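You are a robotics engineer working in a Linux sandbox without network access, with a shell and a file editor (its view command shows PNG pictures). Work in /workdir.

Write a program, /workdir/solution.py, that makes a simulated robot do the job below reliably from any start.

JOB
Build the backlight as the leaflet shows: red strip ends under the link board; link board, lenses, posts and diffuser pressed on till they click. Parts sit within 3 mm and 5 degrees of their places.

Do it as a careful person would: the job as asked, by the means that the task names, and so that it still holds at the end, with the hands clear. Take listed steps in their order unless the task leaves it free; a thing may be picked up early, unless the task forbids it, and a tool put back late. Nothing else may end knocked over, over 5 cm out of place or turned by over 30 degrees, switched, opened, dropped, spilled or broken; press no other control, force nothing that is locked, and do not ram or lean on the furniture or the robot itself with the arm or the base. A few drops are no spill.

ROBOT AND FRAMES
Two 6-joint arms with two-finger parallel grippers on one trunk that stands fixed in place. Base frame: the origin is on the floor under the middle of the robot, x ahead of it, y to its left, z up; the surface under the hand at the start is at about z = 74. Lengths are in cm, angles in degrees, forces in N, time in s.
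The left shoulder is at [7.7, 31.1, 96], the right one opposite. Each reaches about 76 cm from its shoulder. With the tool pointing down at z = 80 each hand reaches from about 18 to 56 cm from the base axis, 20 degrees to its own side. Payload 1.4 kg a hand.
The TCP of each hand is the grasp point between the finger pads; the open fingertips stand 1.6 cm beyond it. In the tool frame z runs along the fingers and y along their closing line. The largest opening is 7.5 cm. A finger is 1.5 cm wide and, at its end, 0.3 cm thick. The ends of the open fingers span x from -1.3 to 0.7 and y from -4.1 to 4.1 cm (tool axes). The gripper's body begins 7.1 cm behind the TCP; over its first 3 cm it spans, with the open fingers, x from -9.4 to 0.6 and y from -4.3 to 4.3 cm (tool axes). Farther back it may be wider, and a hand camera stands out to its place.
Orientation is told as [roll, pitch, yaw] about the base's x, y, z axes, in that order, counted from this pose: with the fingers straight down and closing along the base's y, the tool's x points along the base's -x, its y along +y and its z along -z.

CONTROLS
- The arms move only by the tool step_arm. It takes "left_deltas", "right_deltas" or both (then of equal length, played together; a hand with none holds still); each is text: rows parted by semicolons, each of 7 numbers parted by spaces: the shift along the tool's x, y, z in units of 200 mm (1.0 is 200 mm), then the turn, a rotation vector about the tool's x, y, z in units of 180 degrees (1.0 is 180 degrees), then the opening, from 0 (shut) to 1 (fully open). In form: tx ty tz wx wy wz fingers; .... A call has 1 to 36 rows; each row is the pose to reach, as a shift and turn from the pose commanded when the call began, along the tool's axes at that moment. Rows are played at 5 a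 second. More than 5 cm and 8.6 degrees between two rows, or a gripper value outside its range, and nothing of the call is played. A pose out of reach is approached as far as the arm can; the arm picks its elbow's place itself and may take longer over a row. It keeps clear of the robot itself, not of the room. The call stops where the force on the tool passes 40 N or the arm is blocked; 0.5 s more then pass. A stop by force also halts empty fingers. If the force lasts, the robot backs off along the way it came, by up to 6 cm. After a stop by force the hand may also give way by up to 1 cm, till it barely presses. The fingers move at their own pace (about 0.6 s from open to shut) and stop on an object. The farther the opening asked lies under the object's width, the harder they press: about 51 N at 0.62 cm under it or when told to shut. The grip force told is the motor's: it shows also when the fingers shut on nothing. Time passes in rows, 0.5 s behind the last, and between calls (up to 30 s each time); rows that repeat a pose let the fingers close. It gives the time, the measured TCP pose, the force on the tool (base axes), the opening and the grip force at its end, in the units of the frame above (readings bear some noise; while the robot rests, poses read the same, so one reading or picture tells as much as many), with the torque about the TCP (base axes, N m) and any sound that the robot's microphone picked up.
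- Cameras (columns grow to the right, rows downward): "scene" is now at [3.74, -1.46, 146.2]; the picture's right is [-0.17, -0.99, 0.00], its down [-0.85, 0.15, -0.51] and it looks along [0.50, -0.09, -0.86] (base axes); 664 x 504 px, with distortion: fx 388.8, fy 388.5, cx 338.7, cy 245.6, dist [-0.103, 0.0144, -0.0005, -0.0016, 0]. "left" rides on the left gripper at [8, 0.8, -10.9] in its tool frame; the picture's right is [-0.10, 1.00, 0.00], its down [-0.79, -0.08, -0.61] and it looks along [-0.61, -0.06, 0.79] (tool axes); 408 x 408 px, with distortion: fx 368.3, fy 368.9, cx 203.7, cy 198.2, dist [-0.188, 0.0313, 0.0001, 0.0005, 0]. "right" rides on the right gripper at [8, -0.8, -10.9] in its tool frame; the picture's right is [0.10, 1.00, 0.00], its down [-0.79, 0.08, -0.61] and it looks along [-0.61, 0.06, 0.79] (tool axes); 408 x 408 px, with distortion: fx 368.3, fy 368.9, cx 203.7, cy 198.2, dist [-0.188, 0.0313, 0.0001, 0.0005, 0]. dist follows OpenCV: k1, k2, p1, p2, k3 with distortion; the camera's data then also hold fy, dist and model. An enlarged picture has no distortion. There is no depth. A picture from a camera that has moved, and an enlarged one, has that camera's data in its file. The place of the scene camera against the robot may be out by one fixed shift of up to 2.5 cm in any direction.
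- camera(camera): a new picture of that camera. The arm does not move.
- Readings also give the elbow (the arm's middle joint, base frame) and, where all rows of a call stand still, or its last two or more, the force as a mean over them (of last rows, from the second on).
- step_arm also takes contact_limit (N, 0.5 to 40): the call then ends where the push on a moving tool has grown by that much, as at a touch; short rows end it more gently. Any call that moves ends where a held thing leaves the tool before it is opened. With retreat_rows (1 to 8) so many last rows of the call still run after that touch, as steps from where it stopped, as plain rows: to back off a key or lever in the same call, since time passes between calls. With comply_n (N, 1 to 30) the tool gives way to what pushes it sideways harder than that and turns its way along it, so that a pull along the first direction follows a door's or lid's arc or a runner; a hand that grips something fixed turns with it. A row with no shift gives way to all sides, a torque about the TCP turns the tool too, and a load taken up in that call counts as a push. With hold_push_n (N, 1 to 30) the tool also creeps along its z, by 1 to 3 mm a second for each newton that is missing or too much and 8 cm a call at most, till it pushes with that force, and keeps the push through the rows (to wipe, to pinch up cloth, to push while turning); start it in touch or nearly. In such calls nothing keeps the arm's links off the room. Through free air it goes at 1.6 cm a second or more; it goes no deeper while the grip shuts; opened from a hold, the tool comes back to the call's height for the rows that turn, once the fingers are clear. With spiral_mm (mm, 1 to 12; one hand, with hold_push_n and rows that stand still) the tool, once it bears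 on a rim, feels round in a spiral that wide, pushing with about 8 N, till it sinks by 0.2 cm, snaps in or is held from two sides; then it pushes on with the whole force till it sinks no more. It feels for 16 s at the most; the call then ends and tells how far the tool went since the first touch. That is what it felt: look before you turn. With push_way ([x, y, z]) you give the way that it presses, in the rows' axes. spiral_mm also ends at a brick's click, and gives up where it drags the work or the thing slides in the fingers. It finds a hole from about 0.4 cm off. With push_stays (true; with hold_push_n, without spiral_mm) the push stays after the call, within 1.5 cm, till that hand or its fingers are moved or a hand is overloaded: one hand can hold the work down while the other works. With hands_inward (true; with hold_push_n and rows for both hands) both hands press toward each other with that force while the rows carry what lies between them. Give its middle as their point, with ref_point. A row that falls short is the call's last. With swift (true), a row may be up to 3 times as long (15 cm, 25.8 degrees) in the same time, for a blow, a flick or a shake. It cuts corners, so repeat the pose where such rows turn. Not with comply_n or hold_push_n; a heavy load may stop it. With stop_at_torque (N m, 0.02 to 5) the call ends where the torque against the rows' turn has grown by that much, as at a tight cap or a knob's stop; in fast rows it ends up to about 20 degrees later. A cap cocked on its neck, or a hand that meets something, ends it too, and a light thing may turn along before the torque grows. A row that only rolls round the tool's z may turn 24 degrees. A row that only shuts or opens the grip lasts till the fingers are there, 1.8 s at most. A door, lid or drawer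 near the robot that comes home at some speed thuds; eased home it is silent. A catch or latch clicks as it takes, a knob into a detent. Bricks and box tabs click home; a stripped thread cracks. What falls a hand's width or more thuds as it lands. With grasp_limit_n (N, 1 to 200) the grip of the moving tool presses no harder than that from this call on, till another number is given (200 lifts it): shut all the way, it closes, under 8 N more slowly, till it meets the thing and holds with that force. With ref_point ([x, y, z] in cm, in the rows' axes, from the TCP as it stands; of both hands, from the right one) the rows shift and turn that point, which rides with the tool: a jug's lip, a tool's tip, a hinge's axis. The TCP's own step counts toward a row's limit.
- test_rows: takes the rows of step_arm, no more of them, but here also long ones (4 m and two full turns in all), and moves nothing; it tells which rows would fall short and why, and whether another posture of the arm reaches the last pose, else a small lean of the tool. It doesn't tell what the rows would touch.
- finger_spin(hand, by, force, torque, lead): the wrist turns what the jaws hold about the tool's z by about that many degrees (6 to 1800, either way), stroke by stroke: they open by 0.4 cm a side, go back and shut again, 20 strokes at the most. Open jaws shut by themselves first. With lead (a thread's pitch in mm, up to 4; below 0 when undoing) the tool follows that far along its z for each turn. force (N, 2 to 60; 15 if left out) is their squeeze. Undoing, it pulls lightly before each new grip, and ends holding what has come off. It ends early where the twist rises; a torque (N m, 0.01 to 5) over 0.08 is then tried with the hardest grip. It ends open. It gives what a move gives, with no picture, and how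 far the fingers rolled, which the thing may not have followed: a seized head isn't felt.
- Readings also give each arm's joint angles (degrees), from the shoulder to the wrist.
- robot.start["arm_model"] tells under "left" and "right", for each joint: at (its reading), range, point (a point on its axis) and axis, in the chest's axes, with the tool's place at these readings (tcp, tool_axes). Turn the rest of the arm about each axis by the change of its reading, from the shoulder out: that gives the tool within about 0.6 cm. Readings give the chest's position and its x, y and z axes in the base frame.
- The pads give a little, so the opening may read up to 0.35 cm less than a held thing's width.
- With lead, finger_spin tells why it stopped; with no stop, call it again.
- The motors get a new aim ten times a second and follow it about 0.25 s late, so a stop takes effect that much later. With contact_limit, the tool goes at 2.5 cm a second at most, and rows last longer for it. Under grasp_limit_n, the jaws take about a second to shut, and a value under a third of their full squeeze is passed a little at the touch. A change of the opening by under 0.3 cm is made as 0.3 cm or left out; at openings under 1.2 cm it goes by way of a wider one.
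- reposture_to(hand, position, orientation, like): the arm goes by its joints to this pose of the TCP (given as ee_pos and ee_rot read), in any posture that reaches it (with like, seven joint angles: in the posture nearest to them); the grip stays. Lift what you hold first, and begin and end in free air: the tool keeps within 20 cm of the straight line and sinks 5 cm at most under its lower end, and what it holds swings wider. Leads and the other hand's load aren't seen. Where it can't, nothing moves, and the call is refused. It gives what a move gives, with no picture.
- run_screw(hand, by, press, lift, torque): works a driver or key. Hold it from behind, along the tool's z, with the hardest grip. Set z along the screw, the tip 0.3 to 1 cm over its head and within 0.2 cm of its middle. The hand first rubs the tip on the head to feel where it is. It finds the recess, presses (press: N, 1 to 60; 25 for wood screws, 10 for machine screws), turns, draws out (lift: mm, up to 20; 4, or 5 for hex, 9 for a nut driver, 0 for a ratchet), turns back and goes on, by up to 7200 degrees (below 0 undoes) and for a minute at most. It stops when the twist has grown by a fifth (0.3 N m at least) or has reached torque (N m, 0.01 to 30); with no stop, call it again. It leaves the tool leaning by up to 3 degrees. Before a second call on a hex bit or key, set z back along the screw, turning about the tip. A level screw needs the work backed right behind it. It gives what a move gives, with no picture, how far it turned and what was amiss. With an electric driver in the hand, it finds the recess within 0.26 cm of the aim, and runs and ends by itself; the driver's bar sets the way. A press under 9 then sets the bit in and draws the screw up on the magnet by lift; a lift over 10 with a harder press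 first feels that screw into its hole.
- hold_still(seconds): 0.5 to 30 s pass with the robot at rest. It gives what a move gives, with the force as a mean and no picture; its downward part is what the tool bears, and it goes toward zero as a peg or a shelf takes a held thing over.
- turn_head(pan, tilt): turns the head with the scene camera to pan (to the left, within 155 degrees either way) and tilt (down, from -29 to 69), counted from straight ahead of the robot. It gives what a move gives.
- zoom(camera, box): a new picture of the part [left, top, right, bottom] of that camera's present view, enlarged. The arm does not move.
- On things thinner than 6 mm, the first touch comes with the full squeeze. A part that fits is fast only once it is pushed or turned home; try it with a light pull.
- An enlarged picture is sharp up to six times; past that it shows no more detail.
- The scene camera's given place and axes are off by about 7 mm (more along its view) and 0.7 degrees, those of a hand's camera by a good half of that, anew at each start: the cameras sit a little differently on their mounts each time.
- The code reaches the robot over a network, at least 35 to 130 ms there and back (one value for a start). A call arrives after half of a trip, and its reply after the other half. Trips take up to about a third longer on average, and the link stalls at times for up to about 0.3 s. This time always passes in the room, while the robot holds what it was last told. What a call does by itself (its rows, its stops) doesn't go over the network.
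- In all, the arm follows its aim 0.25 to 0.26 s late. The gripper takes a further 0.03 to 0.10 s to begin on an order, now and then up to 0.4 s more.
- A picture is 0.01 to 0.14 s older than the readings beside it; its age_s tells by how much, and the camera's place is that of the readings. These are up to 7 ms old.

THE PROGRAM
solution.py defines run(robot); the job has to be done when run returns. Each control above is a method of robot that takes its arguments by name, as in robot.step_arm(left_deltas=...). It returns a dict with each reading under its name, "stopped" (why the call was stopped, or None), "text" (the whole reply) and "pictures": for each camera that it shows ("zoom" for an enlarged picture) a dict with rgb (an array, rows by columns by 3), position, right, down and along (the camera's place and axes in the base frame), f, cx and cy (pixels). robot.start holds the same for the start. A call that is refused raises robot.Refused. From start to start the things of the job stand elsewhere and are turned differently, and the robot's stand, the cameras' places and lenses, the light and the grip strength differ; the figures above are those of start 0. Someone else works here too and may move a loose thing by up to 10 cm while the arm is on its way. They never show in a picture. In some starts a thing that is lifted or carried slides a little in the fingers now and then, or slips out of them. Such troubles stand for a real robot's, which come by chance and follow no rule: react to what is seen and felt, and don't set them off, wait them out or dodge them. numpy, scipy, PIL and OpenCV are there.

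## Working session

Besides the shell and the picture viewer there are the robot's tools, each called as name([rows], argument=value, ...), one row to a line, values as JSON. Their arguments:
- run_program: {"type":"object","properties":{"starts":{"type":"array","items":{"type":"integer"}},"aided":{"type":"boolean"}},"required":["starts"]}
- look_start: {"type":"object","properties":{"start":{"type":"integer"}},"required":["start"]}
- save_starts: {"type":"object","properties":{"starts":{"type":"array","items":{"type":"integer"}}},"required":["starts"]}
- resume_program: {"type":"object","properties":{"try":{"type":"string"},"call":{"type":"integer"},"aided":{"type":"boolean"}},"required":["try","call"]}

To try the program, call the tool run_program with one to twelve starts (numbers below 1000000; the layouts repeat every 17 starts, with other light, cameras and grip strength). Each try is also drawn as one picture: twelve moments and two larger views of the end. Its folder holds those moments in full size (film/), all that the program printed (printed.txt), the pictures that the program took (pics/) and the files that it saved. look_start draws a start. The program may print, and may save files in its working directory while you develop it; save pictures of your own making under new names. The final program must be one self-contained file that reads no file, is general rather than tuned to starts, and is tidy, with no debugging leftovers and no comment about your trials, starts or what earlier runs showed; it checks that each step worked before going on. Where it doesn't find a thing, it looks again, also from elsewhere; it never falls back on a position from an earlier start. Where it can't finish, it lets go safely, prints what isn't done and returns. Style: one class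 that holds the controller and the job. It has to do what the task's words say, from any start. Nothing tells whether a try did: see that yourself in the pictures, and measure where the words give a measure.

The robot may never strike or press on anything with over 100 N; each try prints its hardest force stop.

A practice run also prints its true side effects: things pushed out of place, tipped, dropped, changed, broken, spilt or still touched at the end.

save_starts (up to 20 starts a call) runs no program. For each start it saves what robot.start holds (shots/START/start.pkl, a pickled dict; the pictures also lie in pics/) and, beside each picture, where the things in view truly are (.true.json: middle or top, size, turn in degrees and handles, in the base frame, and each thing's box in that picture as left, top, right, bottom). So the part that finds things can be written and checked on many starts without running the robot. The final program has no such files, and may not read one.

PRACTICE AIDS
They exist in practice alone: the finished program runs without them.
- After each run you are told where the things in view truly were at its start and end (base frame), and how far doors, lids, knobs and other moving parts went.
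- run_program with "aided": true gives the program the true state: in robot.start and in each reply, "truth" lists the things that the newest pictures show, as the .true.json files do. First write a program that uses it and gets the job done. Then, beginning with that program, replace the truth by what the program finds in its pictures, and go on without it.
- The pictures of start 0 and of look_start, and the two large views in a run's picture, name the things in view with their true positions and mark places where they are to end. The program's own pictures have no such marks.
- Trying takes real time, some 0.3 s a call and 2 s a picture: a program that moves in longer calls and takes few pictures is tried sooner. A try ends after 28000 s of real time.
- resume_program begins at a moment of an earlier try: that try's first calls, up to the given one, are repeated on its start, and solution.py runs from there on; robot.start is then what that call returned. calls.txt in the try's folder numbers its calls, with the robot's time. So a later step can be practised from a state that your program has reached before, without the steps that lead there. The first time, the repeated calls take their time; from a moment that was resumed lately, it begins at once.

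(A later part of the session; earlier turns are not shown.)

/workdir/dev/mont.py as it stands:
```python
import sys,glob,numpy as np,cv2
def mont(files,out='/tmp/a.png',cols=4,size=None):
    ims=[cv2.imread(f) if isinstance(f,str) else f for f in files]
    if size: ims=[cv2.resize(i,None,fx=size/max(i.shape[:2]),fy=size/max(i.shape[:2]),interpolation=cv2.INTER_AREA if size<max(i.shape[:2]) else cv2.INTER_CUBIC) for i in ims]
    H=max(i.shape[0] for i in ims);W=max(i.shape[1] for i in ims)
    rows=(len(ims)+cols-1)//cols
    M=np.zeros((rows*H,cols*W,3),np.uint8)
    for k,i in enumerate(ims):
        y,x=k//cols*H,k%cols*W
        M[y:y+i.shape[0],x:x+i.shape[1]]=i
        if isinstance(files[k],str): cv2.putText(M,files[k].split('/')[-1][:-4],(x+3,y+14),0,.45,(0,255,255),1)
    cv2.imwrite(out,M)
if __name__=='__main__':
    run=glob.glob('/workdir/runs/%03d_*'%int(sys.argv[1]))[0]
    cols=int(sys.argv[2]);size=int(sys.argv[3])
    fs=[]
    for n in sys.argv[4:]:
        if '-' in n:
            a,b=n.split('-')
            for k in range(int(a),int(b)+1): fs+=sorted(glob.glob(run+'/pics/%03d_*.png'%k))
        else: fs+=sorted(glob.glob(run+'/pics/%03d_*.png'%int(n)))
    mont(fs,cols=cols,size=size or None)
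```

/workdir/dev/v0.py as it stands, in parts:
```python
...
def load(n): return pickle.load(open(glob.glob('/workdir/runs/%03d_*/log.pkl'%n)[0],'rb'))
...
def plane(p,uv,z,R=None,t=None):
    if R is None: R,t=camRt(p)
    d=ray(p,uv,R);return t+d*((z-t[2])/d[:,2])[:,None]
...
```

```bash
cd /workdir/dev; cat > k0.py <<'E'
import numpy as np
from scipy.spatial.transform import Rotation as Ro
DOWN=np.diag([-1.,1,-1])
def rot(ax,a): return Ro.from_euler(ax,a,degrees=True).as_matrix()
SG={'right':1,'left':-1}
def fk(h,q):
    s=SG[h];A=rot('z',s*q[0]);B=A@rot('y',q[1]);C=B@rot('y',q[2]-90);D=C@rot('y',q[3]-90);E=D@rot('x',-s*(q[4]-90))@rot('z',-s*q[5])
    p=np.array([6,-30*s,96.])+A@[2,0,0]+B@[0,0,26.4]+C@[24.5,0,6]+D@[0,0,-7.4]+E@[-4.4,0,-16.63]
    return p,E@DOWN
def ik(h,p,R):
    s=SG[h];E=R@DOWN;w=p-E@[-4.4,0,-16.63]-[6,-30*s,96.]
    a=np.degrees(np.arctan2(w[1],w[0]));ph,x,z=Ro.from_matrix(rot('z',-a)@E).as_euler('YXZ',degrees=True)
    r=np.hypot(w[0],w[1])-2+7.4*np.sin(np.radians(ph));zz=w[2]+7.4*np.cos(np.radians(ph))
    L1,L2=26.4,np.hypot(24.5,6);d=np.hypot(r,zz)
    b=np.degrees(np.arccos(np.clip((d*d-L1*L1-L2*L2)/(2*L1*L2),-1,1)))
    q2=np.degrees(np.arctan2(r,zz)-np.arctan2(L2*np.sin(np.radians(b)),L1+L2*np.cos(np.radians(b))))
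    q3=b+np.degrees(np.arctan2(6,24.5))
    return np.array([s*a,q2,q3,ph+180-q2-q3,90-s*x,-s*z])
E
cat > a3.py <<'E'
from v0 import *
from k0 import *
np.set_printoptions(precision=2)
st,log=load(5);h='right'
def pose(l): return np.array(l[h+'_ee_pos']),Ro.from_euler('xyz',l[h+'_ee_rot'],degrees=True).as_matrix()@DOWN
p,R=pose(st);prev=np.delete(st[h+'_joint angles'],2)
for name,k,r in log:
    if name!='step_arm': continue
    v=np.array(k[h+'_deltas'].split(';')[-1].split(),float)
    p=p+R@v[:3]*20;R=R@Ro.from_rotvec(v[3:6]*np.pi).as_matrix()
    q=np.delete(r[h+'_joint angles'],2);q2=ik(h,*pose(r))
    if r['time_s']<80: print('%5.1f'%r['time_s'],'e',ik(h,p,R)-q2,'dq',q2-prev,'ik-q %.2f'%abs(q2-q).max())
    prev=q2
E
python3 a3.py
```

```text
  3.1 e [-0.03  0.2  -0.22  0.17 -0.26 -0.13] dq [-63.05  -0.54   0.4    0.18   0.76 -62.65] ik-q 0.06
  7.4 e [ 0.16  0.46 -0.73 -0.05  0.01  0.26] dq [ 52.11   6.38  13.94 -19.98  -0.64  51.71] ik-q 0.06
  9.0 e [-0.2   0.79 -0.9   0.62  0.25 -0.3 ] dq [ -2.48  13.91 -16.69   1.78   0.13  -1.98] ik-q 0.08
 10.6 e [ 0.12 -0.43  0.16 -0.3   0.5   0.03] dq [ 0.16 -0.1  11.13 -9.13  0.   -0.04] ik-q 0.07
 12.0 e [ 0.17 -0.76  0.1  -0.25  0.42  0.37] dq [  1.22  -0.37  10.58 -10.93   0.34   0.93] ik-q 0.07
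 14.4 e [ 0.07 -0.97 -0.61  0.51  0.27 -0.74] dq [  7.88  -2.52  -5.58   7.99   0.19 -35.82] ik-q 0.05
 16.9 e [ 0.13 -0.79  0.42 -0.28  0.23 -0.57] dq [  4.98  -3.66   3.44  -0.4   -0.15 -41.12] ik-q 0.08
 19.1 e [ 0.22 -0.87  0.51 -0.26  0.07 -0.48] dq [  2.9   -8.48  14.1   -5.24   0.07 -37.  ] ik-q 0.08
 24.3 e [-0.23 -0.78  0.84 -0.56 -0.31  0.47] dq [-16.77   9.19 -14.38   5.1   -0.01 126.83] ik-q 0.07
 26.3 e [-0.16 -0.62  0.16 -0.14 -0.31  0.54] dq [-4.41 -3.97  7.1  -2.87 -0.23 26.99] ik-q 0.13
 28.5 e [-0.2  -0.56  0.32 -0.13 -0.26  0.29] dq [-2.51 -5.97  8.1  -2.48 -0.04 37.69] ik-q 0.08
 32.2 e [ 0.2   0.6  -0.39 -0.84 -0.28 -0.45] dq [  5.48   8.05 -13.78  -8.14   4.68 -79.09] ik-q 0.05
 34.2 e [-0.25  0.71 -0.47  0.44 -0.45 -0.38] dq [ -0.3   26.32 -39.54  40.48  -8.37  -2.07] ik-q 0.19
 36.0 e [-0.12 -0.88  0.38 -0.36 -0.57 -0.21] dq [ -6.71 -17.1   30.97 -29.09 -15.79  -4.84] ik-q 0.09
 38.3 e [ 0.3   0.97 -0.85  0.49  0.6   0.74] dq [ 14.35   7.39 -16.91  18.52  36.77  14.42] ik-q 0.07
 39.9 e [-0.12  1.26 -1.03 -0.15 -0.66 -0.3 ] dq [ -8.89   1.7   -3.85  -4.61 -15.81  -9.19] ik-q 0.06
 43.5 e [ 0.12 -1.08  0.71 -0.37 -0.34 -0.55] dq [  8.79  -3.28   3.9   -0.09  -1.74 -81.22] ik-q 0.07
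 49.5 e [-0.18 -1.15  0.75 -0.39  0.07  0.56] dq [-16.26  -8.95  13.1   -4.7   -0.27 156.84] ik-q 0.12
 52.9 e [ 0.02 -0.82  0.6  -0.48  0.14 -0.75] dq [ 15.27 -11.72  17.45  -5.96   0.74 -66.83] ik-q 0.07
 54.8 e [ 0.04  0.57 -0.24  0.17 -0.09 -0.33] dq [ -5.42  10.82 -36.14  24.16   0.04  -7.32] ik-q 0.13
 56.6 e [ 0.07  0.64  0.6  -0.46 -0.19  0.3 ] dq [  0.74   1.31  21.62 -22.    -0.08   0.55] ik-q 0.05
 57.4 e [-0.01  0.68  0.21 -0.33 -0.22  0.22] dq [ 0.03  0.16  0.07 -0.01  0.03  0.03] ik-q 0.05
 58.2 e [ 0.04  0.56  0.02 -0.33 -0.22  0.17] dq [-0.09  0.32 -0.13  0.13  0.    0.01] ik-q 0.09
 59.0 e [-0.01  0.53 -0.3  -0.21 -0.25  0.12] dq [ 0.    0.22 -0.01  0.01  0.03  0.  ] ik-q 0.06
 59.9 e [ 0.02  0.66 -0.52 -0.09 -0.16  0.15] dq [-0.07  0.06 -0.11  0.01 -0.09 -0.07] ik-q 0.07
 60.7 e [-0.07  0.63 -0.5   0.12 -0.22  0.06] dq [ 0.04  0.23 -0.34 -0.07  0.06  0.04] ik-q 0.13
 61.5 e [-0.05  0.61 -0.49  0.13 -0.22  0.08] dq [-0.06  0.22 -0.34  0.12  0.   -0.06] ik-q 0.07
 62.3 e [-0.02  0.47 -0.21  0.08 -0.25  0.11] dq [ 0.02 -0.05  0.04 -0.09  0.03  0.02] ik-q 0.06
 63.1 e [ 0.02  0.26  0.11 -0.03 -0.25  0.15] dq [ 0.    0.01  0.01 -0.02  0.    0.  ] ik-q 0.06
 64.0 e [ 0.03  0.05  0.48 -0.19 -0.25  0.16] dq [ 0.04  0.01 -0.04  0.03 -0.    0.04] ik-q 0.06
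 64.8 e [ 0.06 -0.14  0.71 -0.32 -0.22  0.19] dq [ 0.01 -0.    0.1  -0.   -0.03  0.01] ik-q 0.03
 65.6 e [ 0.21 -0.29  0.52 -0.39 -0.19  0.34] dq [-0.11 -0.04  0.51 -0.06 -0.03 -0.11] ik-q 0.11
 66.4 e [ 0.07 -0.52  0.72 -0.49 -0.26  0.3 ] dq [ 0.19  0.03  0.12 -0.02  0.06  0.09] ik-q 0.06
 67.2 e [ 0.11 -0.73  0.79 -0.64 -0.16  0.34] dq [ 0.01  0.02  0.25  0.01 -0.09  0.01] ik-q 0.03
 68.1 e [ 0.11 -0.93  0.88 -0.65 -0.23  0.35] dq [ 0.04  0.01  0.23 -0.11  0.06  0.04] ik-q 0.08
 68.9 e [ 0.09 -0.72  0.54 -0.51 -0.23  0.33] dq [-0.03 -0.01  0.02 -0.01  0.   -0.03] ik-q 0.07
 69.7 e [ 0.02 -0.54  0.23 -0.39 -0.23  0.25] dq [ 0.03  0.01 -0.02  0.01 -0.    0.03] ik-q 0.08
 70.5 e [ 0.17 -0.47  0.11 -0.34 -0.23  0.4 ] dq [-0.01 -0.01  0.01 -0.    0.   -0.01] ik-q 0.03
 71.4 e [ 0.16 -0.45  0.2  -0.45 -0.23  0.39] dq [ 0.14  0.05 -0.21  0.16 -0.    0.14] ik-q 0.08
 72.2 e [ 0.21 -0.32  0.06 -0.31 -0.16  0.45] dq [ 0.08 -0.06  0.03 -0.1  -0.07  0.08] ik-q 0.07
 73.0 e [ 0.35 -0.26 -0.07 -0.25 -0.16  0.58] dq [ 0.    0.01  0.01 -0.02  0.    0.  ] ik-q 0.07
 73.8 e [ 0.33 -0.2  -0.17 -0.2  -0.16  0.57] dq [ 0.15  0.01 -0.01  0.01 -0.    0.15] ik-q 0.08
 74.6 e [ 0.3  -0.09 -0.29 -0.2  -0.16  0.53] dq [ 0.17 -0.05  0.01  0.04 -0.    0.17] ik-q 0.09
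 75.5 e [ 0.17 -0.17 -0.14 -0.26 -0.16  0.4 ] dq [-0.    0.02 -0.03  0.01  0.   -0.  ] ik-q 0.10
 76.3 e [ 0.09 -0.24 -0.04 -0.3  -0.16  0.33] dq [-0.06 -0.01  0.01 -0.01  0.   -0.06] ik-q 0.10
 77.1 e [ 0.04 -0.24 -0.03 -0.21 -0.19  0.17] dq [-0.08 -0.06  0.1  -0.14  0.03  0.02] ik-q 0.04
 77.9 e [-0.04 -0.4   0.21 -0.39 -0.16  0.1 ] dq [-0.06  0.09 -0.13  0.13 -0.03 -0.06] ik-q 0.09
 78.8 e [-0.09 -0.42  0.26 -0.32 -0.19 -0.05] dq [-0.08 -0.05  0.06 -0.11  0.03  0.02] ik-q 0.07
 79.6 e [-0.18 -0.45  0.35 -0.37 -0.19 -0.15] dq [-0.04 -0.03  0.02  0.01  0.   -0.04] ik-q 0.03
```

```bash
cd /workdir/dev; cat > e3.py <<'E'
import pickle
np.set_printoptions(precision=2,suppress=True,linewidth=160)
def ori(yaw,pitch=0,roll=0):
    return Ro.from_euler('xyz',[roll,pitch,yaw],degrees=True).as_matrix()@DOWN
class Dev:
    def __init__(s,robot):
        s.r=robot; s.last=robot.start; s.open={'left':1.,'right':1.}; s.log=[]
        s.cmd={h:s.pose(h) for h in SG}; s.band=np.array([.18,.7,.55,.33,.28,.4])
    def call(s,name,**k):
        r=getattr(s.r,name)(**k)
        if 'left_ee_pos' in r: s.last=r
        s.log.append((name,k,r))
        return r
    def pose(s,h):
        return np.array(s.last[h+'_ee_pos']),Ro.from_euler('xyz',s.last[h+'_ee_rot'],degrees=True).as_matrix()@DOWN
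    def q(s,h): return ik(h,*s.pose(h))
    def c(s,h): return ik(h,*s.cmd[h])
    def play(s,h,poses,**k):
        p,R=s.cmd[h]
        rows=';'.join(' '.join('%.6f'%v for v in [*(R.T@(a-p)/20),*(Ro.from_matrix(R.T@B).as_rotvec()/np.pi),s.open[h]]) for a,B in poses)
        r=s.call('step_arm',**{h+'_deltas':rows},**k); s.cmd[h]=poses[-1]
        if r['stopped']: print('STOP',r['stopped']); s.cmd[h]=s.pose(h)
        return r
    def goq(s,h,q1,n=None,hold=0,**k):
        q0=s.c(h)
        if n is None:
            for n in range(1,36):
                P=[fk(h,q0+(q1-q0)*i/n) for i in range(n+1)]
                if all(np.linalg.norm(a[0]-b[0])<4.5 and Ro.from_matrix(a[1].T@b[1]).magnitude()<.14 for a,b in zip(P,P[1:])): break
        return s.play(h,[fk(h,q0+(q1-q0)*min(1,(i+1)/n)) for i in range(n+hold)],**k)
    def go(s,h,p,R,**k):
        q1=ik(h,np.array(p,float),R)
        return s.goq(h,q1+s.band*np.clip((q1-s.q(h))/.1,-1,1),**k)
    def fine(s,h,p,R,it=5):
        q1=ik(h,np.array(p,float),R);out=[]
        for i in range(it):
            q=s.q(h);c=s.c(h);d=q1-q;e=c-q
            c=np.where(abs(d)>.04,q1+np.sign(d)*np.maximum(s.band*.8,np.sign(d)*e),c)
            s.goq(h,c,n=1)
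            out.append(np.linalg.norm(s.pose(h)[0]-p))
            if out[-1]<.04: break
        return np.array(out)
    def save(s):
        pickle.dump((s.r.start,s.log),open('log.pkl','wb'))
def run(robot):
    d=Dev(robot);h='right';rng=np.random.default_rng(0)
    d.go(h,[33,-8,90],ori(0))
    d.go('left',[33,10,96],ori(-90,-53))
    for op in [1,.3,0]:
        d.open[h]=op;d.go(h,[33,-8,90],ori(0),hold=3)
        d.call('camera',camera='left');d.call('zoom',camera='left',box=[130,120,280,270]);d.call('camera',camera='right');d.call('zoom',camera='right',box=[130,80,280,230])
    d.open[h]=.3;d.go(h,[33,-8,90],ori(90),hold=3)
    d.call('camera',camera='left');d.call('zoom',camera='left',box=[130,120,280,270])
    d.go(h,[30,-14,82],ori(90),hold=3)
    d.call('camera',camera='left')
    d.go('left',[30,40,96],ori(0))
    d.open[h]=0
    p=np.array([30,-33,80.]);d.go(h,p+[0,0,4],ori(0));d.go(h,p,ori(0))
    for i in range(14):
        p=p+rng.normal(size=3)*[.15,.15,.15];print(d.fine(h,p,ori(0)))
    for xy,yaw in [([30,-33],0),([46,-31],60)]:
        d.go(h,[*xy,82],ori(yaw));d.go(h,[*xy,77],ori(yaw))
        for z in np.arange(76.6,72.4,-.4):
            r=d.goq(h,ik(h,np.array([*xy,z]),ori(yaw)),hold=2)
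            print('%.1f'%z,r[h+'_ee_pos'],r[h+'_ee_rot'],r[h+'_ft_force'],d.c(h)-d.q(h))
            if r[h+'_ft_force'][2]>28 or r['stopped']: break
        d.go(h,[*xy,82],ori(yaw))
    d.go(h,[30,-33,78],ori(0))
    r=d.go(h,[30,-33,73],ori(0),contact_limit=8);print(r['text'])
    r=d.goq(h,d.c(h),hold=2);print(r[h+'_ee_pos'],r[h+'_ft_force'])
    d.go(h,[30,-33,80],ori(0),hold=2);print(d.c(h)-d.q(h))
    d.save()
E
cat k0.py e3.py > ../solution.py
```

```text
(no output)
```

run_program(starts=[0])

```text
start 0: the program ran to its end; ended at 103 s after 111 calls; force stops 0; side effects: none; picture: runs/006_start0/film.png
truly, at the start (base frame, cm): backlight pan middle [42.7, -17.6, 75.6], turned -15.0 degrees; light strip middle [32.3, 11.0, 75.6], turned -90.0 degrees; light strip middle [37.7, 11.0, 75.6], turned -90.0 degrees; link board middle [70.8, 15.1, 74.5], turned 36.0 degrees; frosted lens middle [57.1, 23.9, 75.0], turned 65.0 degrees; frosted lens middle [37.7, 31.3, 74.5], turned -84.0 degrees; frosted lens middle [44.7, 30.5, 74.5], turned -111.0 degrees; frosted lens middle [33.2, -3.1, 74.5], turned 101.0 degrees; frosted lens middle [50.4, 14.7, 75.1], turned -47.0 degrees; frosted lens middle [65.1, 3.8, 74.5], turned -104.0 degrees; frosted lens middle [43.8, 14.0, 74.5], turned 173.0 degrees; frosted lens middle [61.7, -8.0, 74.5], turned 40.0 degrees; support post middle [36.4, 27.5, 74.6], turned -21.0 degrees; support post middle [50.2, 27.4, 74.6], turned -57.0 degrees; support post middle [43.4, 8.8, 74.6], turned 104.0 degrees; framed diffuser middle [43.4, -49.9, 75.0], turned -121.0 degrees
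truly, at the end (base frame, cm): backlight pan middle [42.7, -17.6, 75.6], turned -15.0 degrees; light strip middle [32.3, 11.0, 75.6], turned -90.0 degrees; light strip middle [37.7, 11.0, 75.6], turned -90.0 degrees; link board middle [70.8, 15.1, 74.5], turned 36.0 degrees; frosted lens middle [57.1, 23.9, 75.0], turned 65.0 degrees; frosted lens middle [37.7, 31.3, 74.5], turned -84.0 degrees; frosted lens middle [44.7, 30.5, 74.5], turned -111.0 degrees; frosted lens middle [33.2, -3.1, 74.5], turned 101.0 degrees; frosted lens middle [50.4, 14.7, 75.1], turned -47.0 degrees; frosted lens middle [65.1, 3.8, 74.5], turned -104.0 degrees; frosted lens middle [43.8, 14.0, 74.5], turned 173.0 degrees; frosted lens middle [61.7, -8.0, 74.5], turned 40.0 degrees; support post middle [36.4, 27.5, 74.6], turned -21.0 degrees; support post middle [50.2, 27.4, 74.6], turned -57.0 degrees; support post middle [43.4, 8.8, 74.6], turned 104.0 degrees; framed diffuser middle [43.4, -49.9, 75.0], turned -121.0 degrees
4.46  0.02 -0.05]
73.0 [30.24, -33.08, 75.37] [0.0, 0.0, -0.2] [-1.6, 0.5, 24.5] [ 0.14  4.48  1.15 -5.63  0.   -0.06]
72.6 [30.25, -33.09, 75.36] [0.0, 0.3, -0.2] [-1.8, 0.4, 28.1] [ 0.14  5.06  1.53 -6.89 -0.03 -0.06]
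76.6 [46.01, -31.0, 77.05] [0.0, -0.1, 60.3] [-1.0, 0.2, 0.6] [ 0.02  0.61  0.08 -0.63  0.08  0.32]
76.2 [46.14, -31.01, 76.75] [-0.3, -0.2, 60.1] [-0.1, -0.5, 0.3] [ 0.02  0.72  0.16 -0.52 -0.    0.12]
75.8 [46.3, -30.98, 76.45] [-0.5, -0.4, 60.1] [-0.5, -0.4, 0.6] [ 0.02  0.78  0.35 -0.49  0.06  0.11]
75.4 [46.28, -30.99, 76.05] [-0.4, -0.3, 60.1] [-0.6, -0.5, 1.0] [ 0.02  0.72  0.45 -0.67  0.03  0.12]
75.0 [46.36, -31.04, 75.59] [-0.5, -0.4, 60.0] [0.6, 0.5, 0.1] [ 0.11  0.62  0.5  -0.48  0.06  0.11]
74.6 [46.32, -31.01, 75.54] [-0.5, -0.4, 60.0] [-0.5, -1.1, 2.2] [ 0.06  1.15  0.45 -0.96  0.05  0.06]
74.2 [46.33, -31.05, 75.5] [-0.6, -0.3, 60.0] [-0.8, -1.7, 4.3] [ 0.06  1.62  0.5  -1.46 -0.08  0.06]
73.8 [46.41, -31.12, 75.38] [-0.9, -0.1, 60.0] [-0.3, -0.7, 5.9] [ 0.03  1.95  0.6  -1.74 -0.42  0.04]
73.4 [46.41, -31.13, 75.36] [-0.9, -0.1, 60.0] [-2.0, 0.8, 7.6] [ 0.05  2.47  0.64 -2.31 -0.42  0.05]
73.0 [46.41, -31.16, 75.33] [-0.9, -0.1, 60.0] [-2.0, 0.2, 8.9] [ 0.09  2.98  0.67 -2.85 -0.42  0.09]
72.6 [46.4, -31.15, 75.3] [-0.9, -0.1, 60.0] [-1.5, -0.2, 10.4] [ 0.07  3.51  0.66 -3.37 -0.42  0.08]
STOP stopped in row 2 (right hand): the force on the tool changed by as much as was asked; the commanded pose now lies on the row's line, as far along as the tool got
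time_s: 100.8
left_ee_pos: [30.19, 40.15, 95.93]
left_ee_rot: [-0.1, 0.0, 0.1]
left_ft_force: [0.2, -1.0, -0.8]
left_moment: [0.0, -0.03, 0.02]
left_width: 7.5
left_gripper_force: 0.0
left_joint angles: [-19.6, 7.0, 0.0, 101.9, 71.2, 89.9, -19.5]
left_elbow: [10.9, 31.7, 122.19]
right_ee_pos: [30.0, -33.0, 75.54]
right_ee_rot: [-0.2, -0.4, 0.1]
right_ft_force: [-0.5, 0.6, 0.8]
right_moment: [-0.02, 0.03, -0.02]
right_width: 0.0
right_gripper_force: 39.5
right_joint angles: [-5.9, 25.5, 0.0, 131.7, 22.5, 90.1, -6.0]
right_elbow: [19.3, -31.4, 119.79]
right joints allow a turn about the tool's z of: [130.0, -120.0]
chest position: [-0.01, -0.01, 96.0]
chest axes: [[1.0, 0.0, 0.0], [0.0, 1.0, 0.0], [0.0, 0.0, 1.0]]
head pan, tilt: [-9.9, 59.2]
stopped in row 2 (right hand): the force on the tool changed by as much as was asked; the commanded pose now lies on the row's line, as far along as the tool got
[30.01, -33.01, 75.55] [0.3, 0.7, 0.4]
[ 0.15 -1.    0.08 -0.81  0.13 -0.22]
```

```bash
cd /workdir; head -42 runs/006_start0/printed.txt|cut -c1-150; python3 dev/mont.py 6 4 440 1-30
```

```text
[0.24 0.31 0.23 0.24 0.3 ]
[0.06 0.26 0.06 0.37 0.16]
[0.06 0.02]
[0.14 0.1  0.13 0.09 0.1 ]
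[0.11 0.13 0.19 0.03]
[0.07 0.05 0.09 0.04 0.07]
[0.19 0.1  0.07 0.06 0.11]
[0.31 0.17 0.1  0.09 0.09]
[0.03]
[0.15 0.19 0.09 0.15 0.11]
[0.05 0.04]
[0.16 0.08 0.13 0.08 0.1 ]
[0.1  0.04]
[0.15 0.13 0.02]
76.6 [29.77, -32.98, 76.66] [0.1, 0.3, -0.1] [-0.2, 0.5, 0.5] [ 0.06  0.22 -0.24 -0.29  0.07 -0.04]
76.2 [29.88, -33.03, 76.35] [0.1, 0.1, -0.2] [-0.3, -0.3, 0.4] [ 0.17  0.38 -0.12 -0.37  0.09 -0.03]
75.8 [30.01, -33.04, 75.98] [0.0, -0.1, -0.2] [0.0, 0.3, 1.1] [ 0.11  0.4   0.   -0.31  0.01 -0.09]
75.4 [30.2, -33.06, 75.72] [0.0, -0.4, -0.2] [0.4, 0.6, 0.4] [ 0.13  0.63  0.23 -0.45  0.04 -0.07]
75.0 [30.21, -33.06, 75.48] [0.0, -0.4, -0.2] [-0.4, 0.7, 4.4] [ 0.13  0.94  0.29 -0.83  0.04 -0.07]
74.6 [30.21, -33.06, 75.45] [0.0, -0.4, -0.2] [-0.9, 0.1, 8.0] [ 0.13  1.68  0.39 -1.67  0.04 -0.07]
74.2 [30.2, -33.11, 75.44] [0.0, -0.4, -0.3] [-1.2, -0.3, 11.3] [ 0.25  2.48  0.47 -2.55  0.04 -0.05]
73.8 [30.21, -33.11, 75.4] [0.0, -0.4, -0.3] [-1.2, -0.5, 15.6] [ 0.24  3.21  0.56 -3.37  0.04 -0.06]
73.4 [30.21, -33.12, 75.37] [0.0, -0.2, -0.3] [-0.7, 0.6, 20.0] [ 0.25  3.83  0.83 -4.46  0.02 -0.05]
73.0 [30.24, -33.08, 75.37] [0.0, 0.0, -0.2] [-1.6, 0.5, 24.5] [ 0.14  4.48  1.15 -5.63  0.   -0.06]
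72.6 [30.25, -33.09, 75.36] [0.0, 0.3, -0.2] [-1.8, 0.4, 28.1] [ 0.14  5.06  1.53 -6.89 -0.03 -0.06]
76.6 [46.01, -31.0, 77.05] [0.0, -0.1, 60.3] [-1.0, 0.2, 0.6] [ 0.02  0.61  0.08 -0.63  0.08  0.32]
76.2 [46.14, -31.01, 76.75] [-0.3, -0.2, 60.1] [-0.1, -0.5, 0.3] [ 0.02  0.72  0.16 -0.52 -0.    0.12]
75.8 [46.3, -30.98, 76.45] [-0.5, -0.4, 60.1] [-0.5, -0.4, 0.6] [ 0.02  0.78  0.35 -0.49  0.06  0.11]
75.4 [46.28, -30.99, 76.05] [-0.4, -0.3, 60.1] [-0.6, -0.5, 1.0] [ 0.02  0.72  0.45 -0.67  0.03  0.12]
75.0 [46.36, -31.04, 75.59] [-0.5, -0.4, 60.0] [0.6, 0.5, 0.1] [ 0.11  0.62  0.5  -0.48  0.06  0.11]
74.6 [46.32, -31.01, 75.54] [-0.5, -0.4, 60.0] [-0.5, -1.1, 2.2] [ 0.06  1.15  0.45 -0.96  0.05  0.06]
74.2 [46.33, -31.05, 75.5] [-0.6, -0.3, 60.0] [-0.8, -1.7, 4.3] [ 0.06  1.62  0.5  -1.46 -0.08  0.06]
73.8 [46.41, -31.12, 75.38] [-0.9, -0.1, 60.0] [-0.3, -0.7, 5.9] [ 0.03  1.95  0.6  -1.74 -0.42  0.04]
73.4 [46.41, -31.13, 75.36] [-0.9, -0.1, 60.0] [-2.0, 0.8, 7.6] [ 0.05  2.47  0.64 -2.31 -0.42  0.05]
73.0 [46.41, -31.16, 75.33] [-0.9, -0.1, 60.0] [-2.0, 0.2, 8.9] [ 0.09  2.98  0.67 -2.85 -0.42  0.09]
72.6 [46.4, -31.15, 75.3] [-0.9, -0.1, 60.0] [-1.5, -0.2, 10.4] [ 0.07  3.51  0.66 -3.37 -0.42  0.08]
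STOP stopped in row 2 (right hand): the force on the tool changed by as much as was asked; the commanded pose now lies on the row's line, as far along
time_s: 100.8
left_ee_pos: [30.19, 40.15, 95.93]
left_ee_rot: [-0.1, 0.0, 0.1]
left_ft_force: [0.2, -1.0, -0.8]
left_moment: [0.0, -0.03, 0.02]
```

View /tmp/a.png

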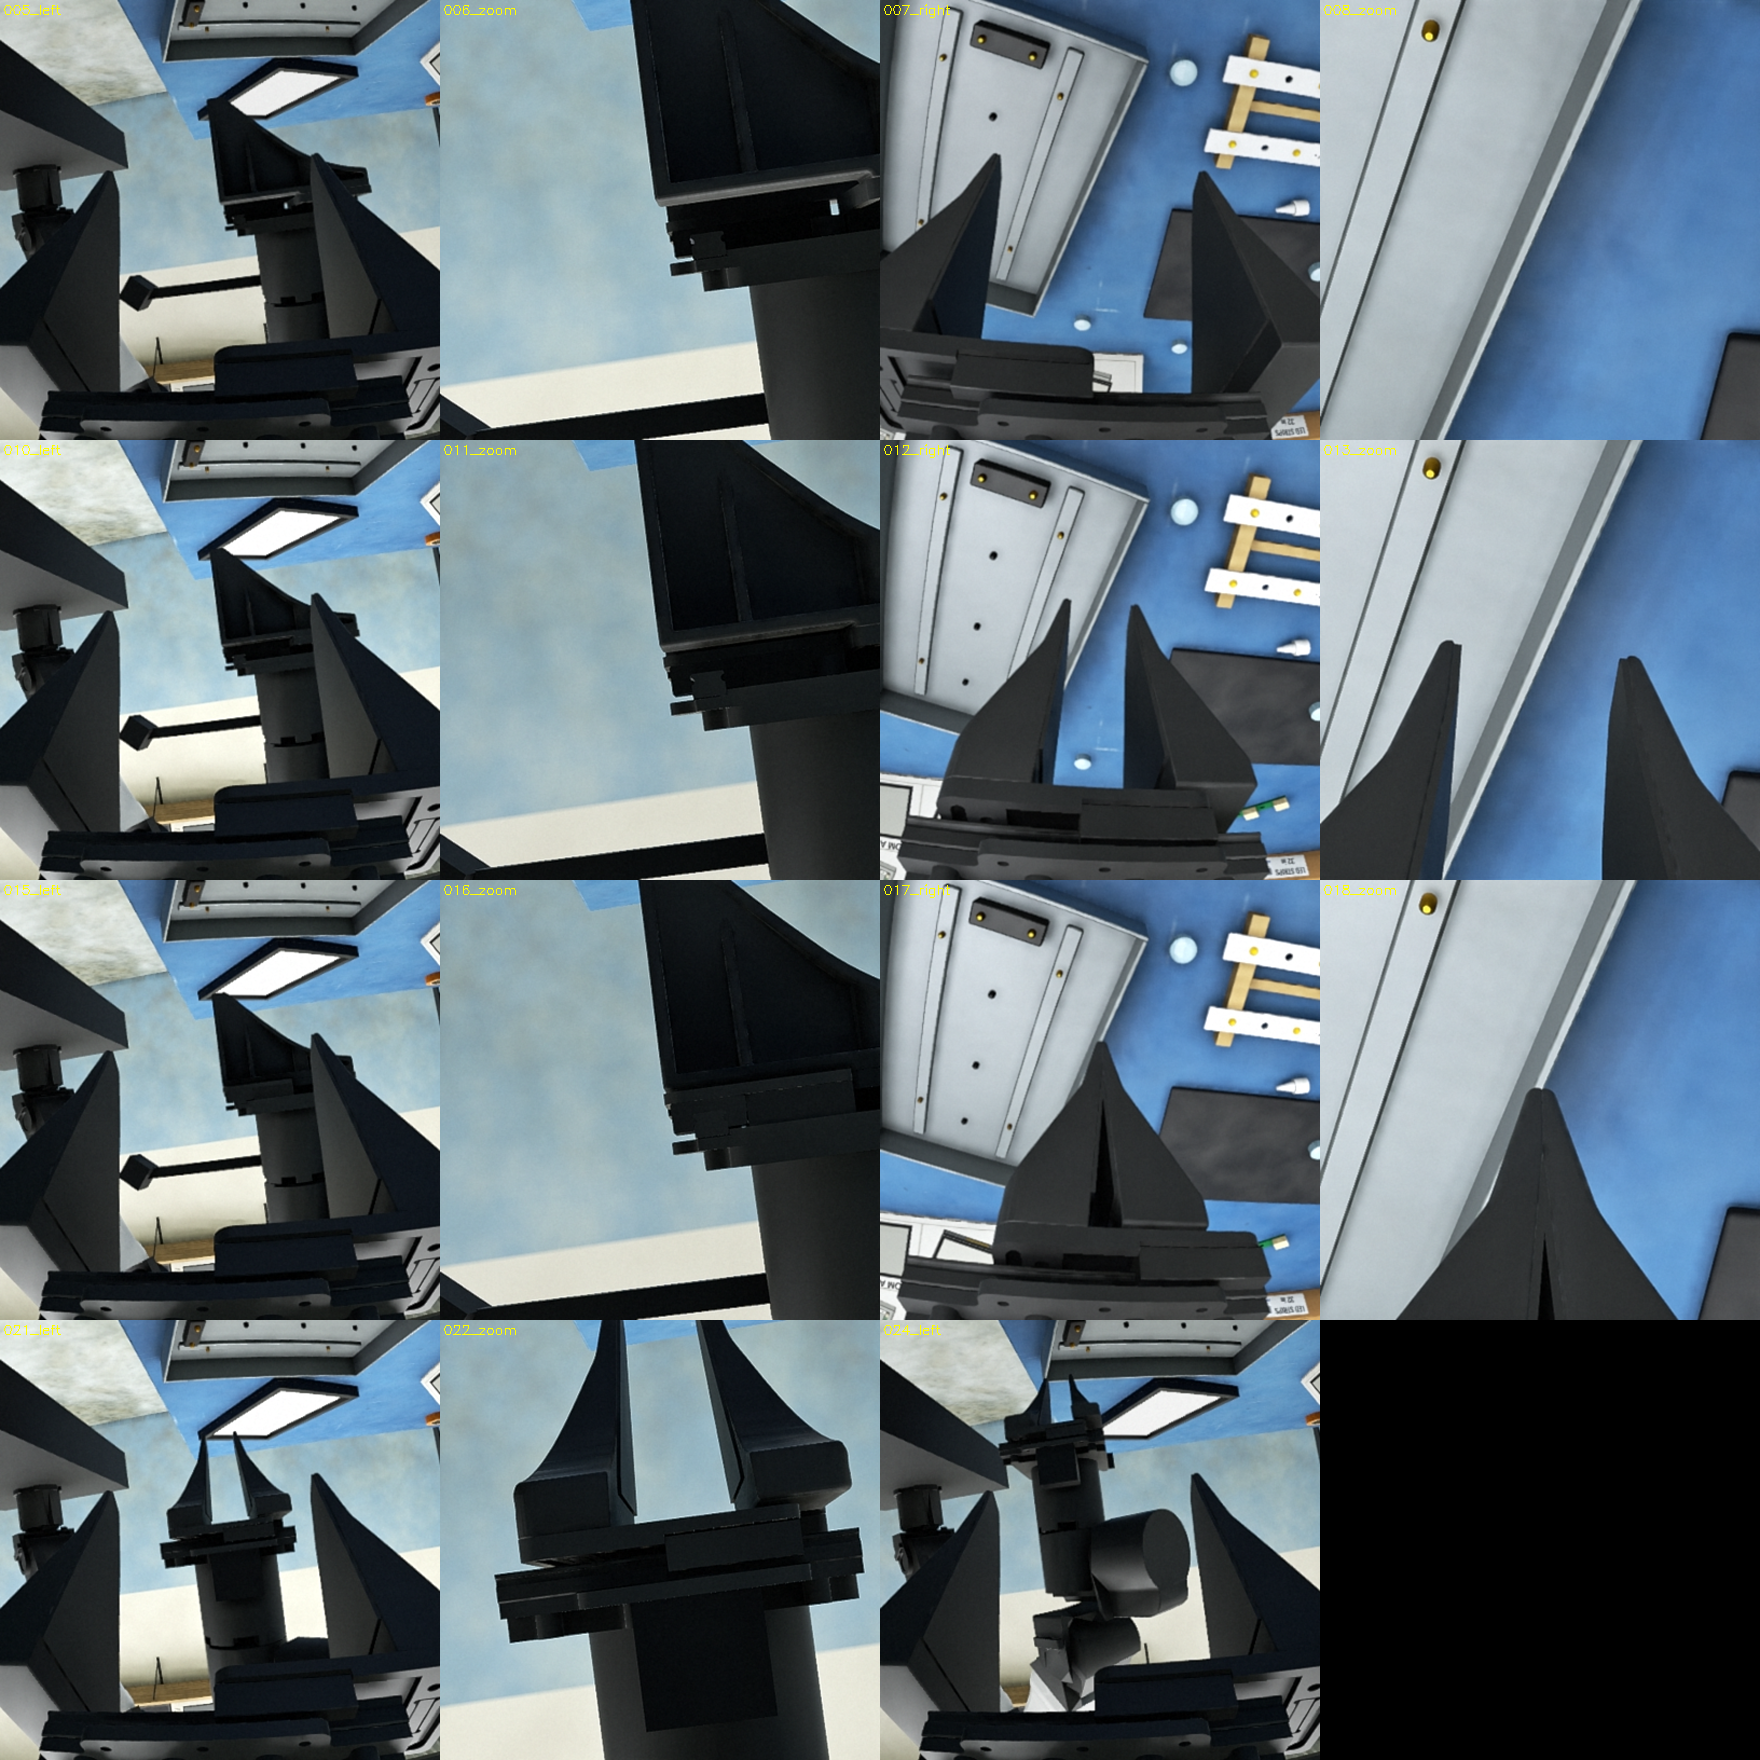

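```bash
cd /workdir/dev; cat > a4.py <<'E'
from v0 import *
from k0 import *
np.set_printoptions(precision=2)
st,log=load(6);h='right'
def pose(l): return np.array(l[h+'_ee_pos']),Ro.from_euler('xyz',l[h+'_ee_rot'],degrees=True).as_matrix()@DOWN
def jac(q):
    p,R=fk(h,q);J=[]
    for i in range(6):
        a,B=fk(h,q+np.eye(6)[i]*.01);J.append(np.r_[(a-p)/100,Ro.from_matrix(B@R.T).as_rotvec()]/np.radians(.01))
    return np.array(J).T
p,R=pose(st);prev=np.delete(st[h+'_joint angles'],2);E=[];T=[]
for name,k,r in log:
    if name!='step_arm' or h+'_deltas' not in k or r['stopped']: continue
    v=np.array(k[h+'_deltas'].split(';')[-1].split(),float)
    p=p+R@v[:3]*20;R=R@Ro.from_rotvec(v[3:6]*np.pi).as_matrix()
    q2=ik(h,*pose(r));e=ik(h,p,R)-q2
    tau=-jac(q2).T@np.r_[r[h+'_ft_force'],r[h+'_moment']]
    if r[h+'_ft_force'][2]>4: print('%5.1f'%r['time_s'],'e',e,'tau',tau,'J^T z',-jac(q2)[2]*r[h+'_ft_force'][2])
    if 14<r['time_s']<36: print('%5.1f'%r['time_s'],'e',e,'dq',q2-prev,np.array(r[h+'_ee_pos']))
    prev=q2
E
python3 a4.py
```

```text
 14.9 e [-0.4  -0.91  0.3  -0.08  0.11 -0.62] dq [ -3.61  -4.82  27.32 -22.23   0.16  -3.91] [ 29.85 -14.    81.82]
 21.4 e [-0.31 -0.58  0.24  0.53 -0.34  0.37] dq [-46.48  -8.47   5.54   2.71   0.01  43.42] [ 29.91 -32.96  83.94]
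 22.3 e [-0.03  0.56  0.5  -0.43 -0.31  0.01] dq [-0.28  6.07  3.5  -9.26 -0.07 -0.18] [ 29.87 -33.07  79.94]
 23.1 e [ 0.05 -0.81 -0.5   0.06 -0.13  0.23] dq [ 0.21 -0.01 -0.12  0.35 -0.18  0.21] [ 29.83 -32.91  80.  ]
 23.8 e [-0.09 -0.7  -0.12 -0.33  0.07 -0.27] dq [-0.15 -0.36 -0.43 -0.14  0.3  -0.15] [ 30.28 -33.12  80.24]
 24.6 e [-0.03  0.61  0.72 -0.36 -0.29  0.24] dq [ 0.23  0.06  0.09 -0.04 -0.09  0.13] [ 30.23 -32.98  80.19]
 25.4 e [-0.11  0.62  0.31 -0.12 -0.31 -0.29] dq [-0.21  0.05  0.69 -0.24 -0.05 -0.11] [ 29.81 -33.02  79.98]
 26.1 e [-0.03  0.3  -0.59  0.11 -0.16 -0.21] dq [-0.08  0.32 -0.27  0.37 -0.16 -0.08] [ 29.76 -33.01  79.95]
 26.9 e [ 0.01 -0.67 -0.55  0.08  0.31 -0.27] dq [-0.19 -0.25 -0.29  0.03  0.05 -0.09] [ 30.01 -33.14  80.12]
 27.6 e [ 0.   -0.55 -0.26 -0.39  0.15  0.18] dq [ 0.29 -0.23 -0.29  0.09  0.26  0.19] [ 30.25 -33.1   80.29]
 28.4 e [-0.03  0.53  0.5  -0.35 -0.01 -0.21] dq [-0.25  0.15  0.27 -0.17 -0.38 -0.25] [ 30.09 -33.1   80.15]
 29.1 e [0.05 0.62 0.02 0.19 0.17 0.23] dq [ 0.2  -0.09  0.54  0.12  0.26  0.2 ] [ 29.68 -33.03  80.06]
 29.9 e [-0.15  0.47 -0.54 -0.31 -0.26 -0.33] dq [-0.08  0.21 -0.38 -0.03 -0.02 -0.09] [ 29.9  -33.09  80.07]
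 30.6 e [ 0.08  0.57 -0.52 -0.24 -0.21  0.26] dq [ 0.37  0.32 -0.5  -0.22 -0.04  0.37] [ 30.28 -32.93  80.05]
 31.4 e [-0.1   0.51 -0.48  0.14 -0.13 -0.28] dq [-0.1   0.06 -0.04  0.19 -0.08 -0.1 ] [ 30.21 -32.95  80.05]
 32.2 e [ 0.03 -0.82  0.69 -0.25  0.22 -0.25] dq [-0.36 -0.11  0.26 -0.26  0.09 -0.26] [ 30.14 -33.14  80.01]
 32.9 e [ 0.21 -0.8   0.54 -0.24  0.21  0.29] dq [ 0.1  -0.28  0.39 -0.01  0.01  0.1 ] [ 29.95 -33.07  80.02]
 33.7 e [ 0.11 -0.55 -0.48 -0.19  0.26  0.32] dq [ 0.16 -0.25 -0.1  -0.04 -0.04 -0.04] [ 30.12 -33.01  80.14]
 34.4 e [-0.06  0.84 -0.59  0.3   0.15  0.2 ] dq [-0.18 -0.01  0.06  0.03  0.11  0.12] [ 30.05 -33.1   80.13]
 35.2 e [ 0.06  0.54 -0.49  0.16 -0.26 -0.31] dq [ 0.17  0.57 -0.21  0.14 -0.05 -0.13] [ 29.99 -33.02  79.97]
 71.2 e [ 0.13  0.94  0.29 -0.83  0.04 -0.07] tau [-0.13  0.89  0.27 -0.3   0.12 -0.06] J^T z [-0.    0.99  0.48 -0.19 -0.02 -0.  ]
 72.3 e [ 0.13  1.68  0.39 -1.67  0.04 -0.07] tau [ 0.03  1.62  0.48 -0.54 -0.03 -0.03] J^T z [-0.    1.79  0.87 -0.34 -0.04 -0.  ]
 73.5 e [ 0.25  2.48  0.47 -2.55  0.04 -0.05] tau [ 0.12  2.33  0.75 -0.72 -0.12  0.  ] J^T z [-0.    2.53  1.23 -0.48 -0.05 -0.  ]
 74.6 e [ 0.24  3.21  0.56 -3.37  0.04 -0.06] tau [ 0.19  3.33  1.26 -0.86 -0.2  -0.01] J^T z [-0.    3.49  1.69 -0.66 -0.07 -0.  ]
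 75.8 e [ 0.25  3.83  0.83 -4.46  0.02 -0.05] tau [-0.09  4.41  1.9  -0.95  0.01 -0.06] J^T z [-0.    4.48  2.15 -0.86 -0.09 -0.  ]
 76.9 e [ 0.14  4.48  1.15 -5.63 -0.   -0.06] tau [-0.09  5.32  2.05 -1.3  -0.01 -0.  ] J^T z [-0.    5.5   2.62 -1.07 -0.11 -0.  ]
 78.1 e [ 0.14  5.06  1.53 -6.89 -0.03 -0.06] tau [-0.04  6.11  2.35 -1.52 -0.06 -0.02] J^T z [-0.    6.31  2.97 -1.27 -0.13  0.  ]
 90.5 e [ 0.06  1.62  0.51 -1.46 -0.08  0.06] tau [ 0.7   1.48  0.48 -0.28 -0.31 -0.  ] J^T z [-0.    1.64  0.8  -0.09 -0.16  0.  ]
 91.7 e [ 0.03  1.95  0.6  -1.74 -0.42  0.04] tau [ 0.34  2.18  0.96 -0.22 -0.16 -0.04] J^T z [-0.    2.26  1.1  -0.12 -0.22  0.  ]
 92.8 e [ 0.05  2.46  0.65 -2.31 -0.42  0.05] tau [-0.33  2.65  0.82 -0.48  0.13 -0.06] J^T z [-0.    2.91  1.42 -0.16 -0.29  0.01]
 94.0 e [ 0.09  2.98  0.67 -2.85 -0.42  0.09] tau [-0.1   3.12  1.03 -0.53  0.03 -0.04] J^T z [-0.    3.4   1.66 -0.19 -0.34  0.01]
 95.1 e [ 0.07  3.51  0.66 -3.37 -0.42  0.08] tau [ 0.06  3.85  1.54 -0.4  -0.05 -0.01] J^T z [-0.    3.98  1.94 -0.22 -0.39  0.01]
```

```bash
cd /workdir/dev; python3 - <<'E'
s=open('e3.py').read()
base=s[:s.index('def run(robot)')]
base=base.replace("        r=getattr(s.r,name)(**k)\n","        t=time.time();r=getattr(s.r,name)(**k);r['wall']=time.time()-t\n").replace("import pickle","import pickle,time")
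base+='''
LO=np.array([-148,-88,2,-88,2,-118.]);HI=np.array([173,118,175,88,178,118.])
def aim(h,T,lean,side,spin,dist):
    az=np.degrees(np.arctan2(T[1]+30*SG[h],T[0]-6))
    R=rot('z',az)@rot('y',-lean)@rot('x',side)@rot('z',spin)@DOWN
    p=np.array(T)-dist*R@[-.41,0.04*SG[h],.91]-R@[8,-.8*SG[h],-10.9]
    q=ik(h,p,R);ok=np.all(q>LO+3) and np.all(q<HI-3) and q[2]>22 and np.linalg.norm(fk(h,q)[0]-p)<.01 and p[0]>24
    return p,R,ok
'''
open('lib1.py','w').write(base)
E
cat > e4.py <<'E'
def run(robot):
    d=Dev(robot)
    park={'left':([24,44,100],ori(30)),'right':([22,-48,100],ori(-40))}
    for h in park: d.go(h,*park[h])
    d.call('turn_head',pan=0,tilt=58)
    r=d.call('camera',camera='scene');P=r['pictures']['scene']
    T=[t for t in r['truth']['things']] if isinstance(r['truth'],dict) else r['truth']
    for b in [[90,110,311,278],[270,110,491,278],[70,240,291,408],[250,240,471,408],[400,130,664,330]]:
        d.call('zoom',camera='scene',box=b)
    pan=[t for t in T if t['name']=='backlight pan'][0];c=np.array(pan['centre']);c[2]=75
    b=pan['box'];d.call('zoom',camera='scene',box=[b[0]-10,b[1]-10,b[2]+10,b[3]+10])
    for h,L in [('right',[(0,0,-80,26),(0,0,0,28),(-15,15,0,26),(20,-15,0,28),(0,0,45,22),(0,0,90,26),(25,0,0,28)]),('left',[(25,0,0,32),(35,15,0,32),(30,0,50,30),(30,0,-50,30),(20,-15,0,38),(45,0,0,40)])]:
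        for a in L:
            p,R,ok=aim(h,c,*a)
            if ok:
                d.go(h,p,R,hold=1);d.call('camera',camera=h)
        if h=='right':
            for op in [.5,.25,1]:
                d.open[h]=op;d.goq(h,d.c(h),hold=2);d.call('camera',camera=h)
            d.go(h,*park[h])
    h='left'
    for name in ['light strip','link board','support post','frosted lens']:
        for t in [t for t in T if t['name']==name][:2 if name=='light strip' else 1]:
            for lean in [-15,0,15,30][(0 if t['centre'][0]<30 else 1):]:
                p,R,ok=aim(h,t['centre'],lean,0,0,21)
                if ok:
                    d.go(h,p+[0,0,2],R,hold=1);d.call('camera',camera=h);break
    d.save()
E
cat k0.py lib1.py e4.py > ../solution.py; python3 - <<'E'
from v0 import *
for s,uv in [(0,[[16,403],[558,326],[622,474],[300,368]]),(11,[[83,287],[575,273],[599,414],[66,431]]),(16,[[88,332],[533,232],[581,352],[90,478]])]:
    p=pickle.load(open(f'../shots/{s}/start.pkl','rb'))['pictures']['scene']
    print(plane(p,uv,91.9)[:,:2].ravel())
E
```

```text
[ 17.957  42.125  16.118 -37.074  -4.733 -37.384  17.145   1.623]
[ 16.617  42.523  16.488 -41.158  -5.925 -39.614  -5.782  40.845]
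[ 16.566  37.732  16.562 -41.327  -5.163 -40.576  -5.487  37.878]
```

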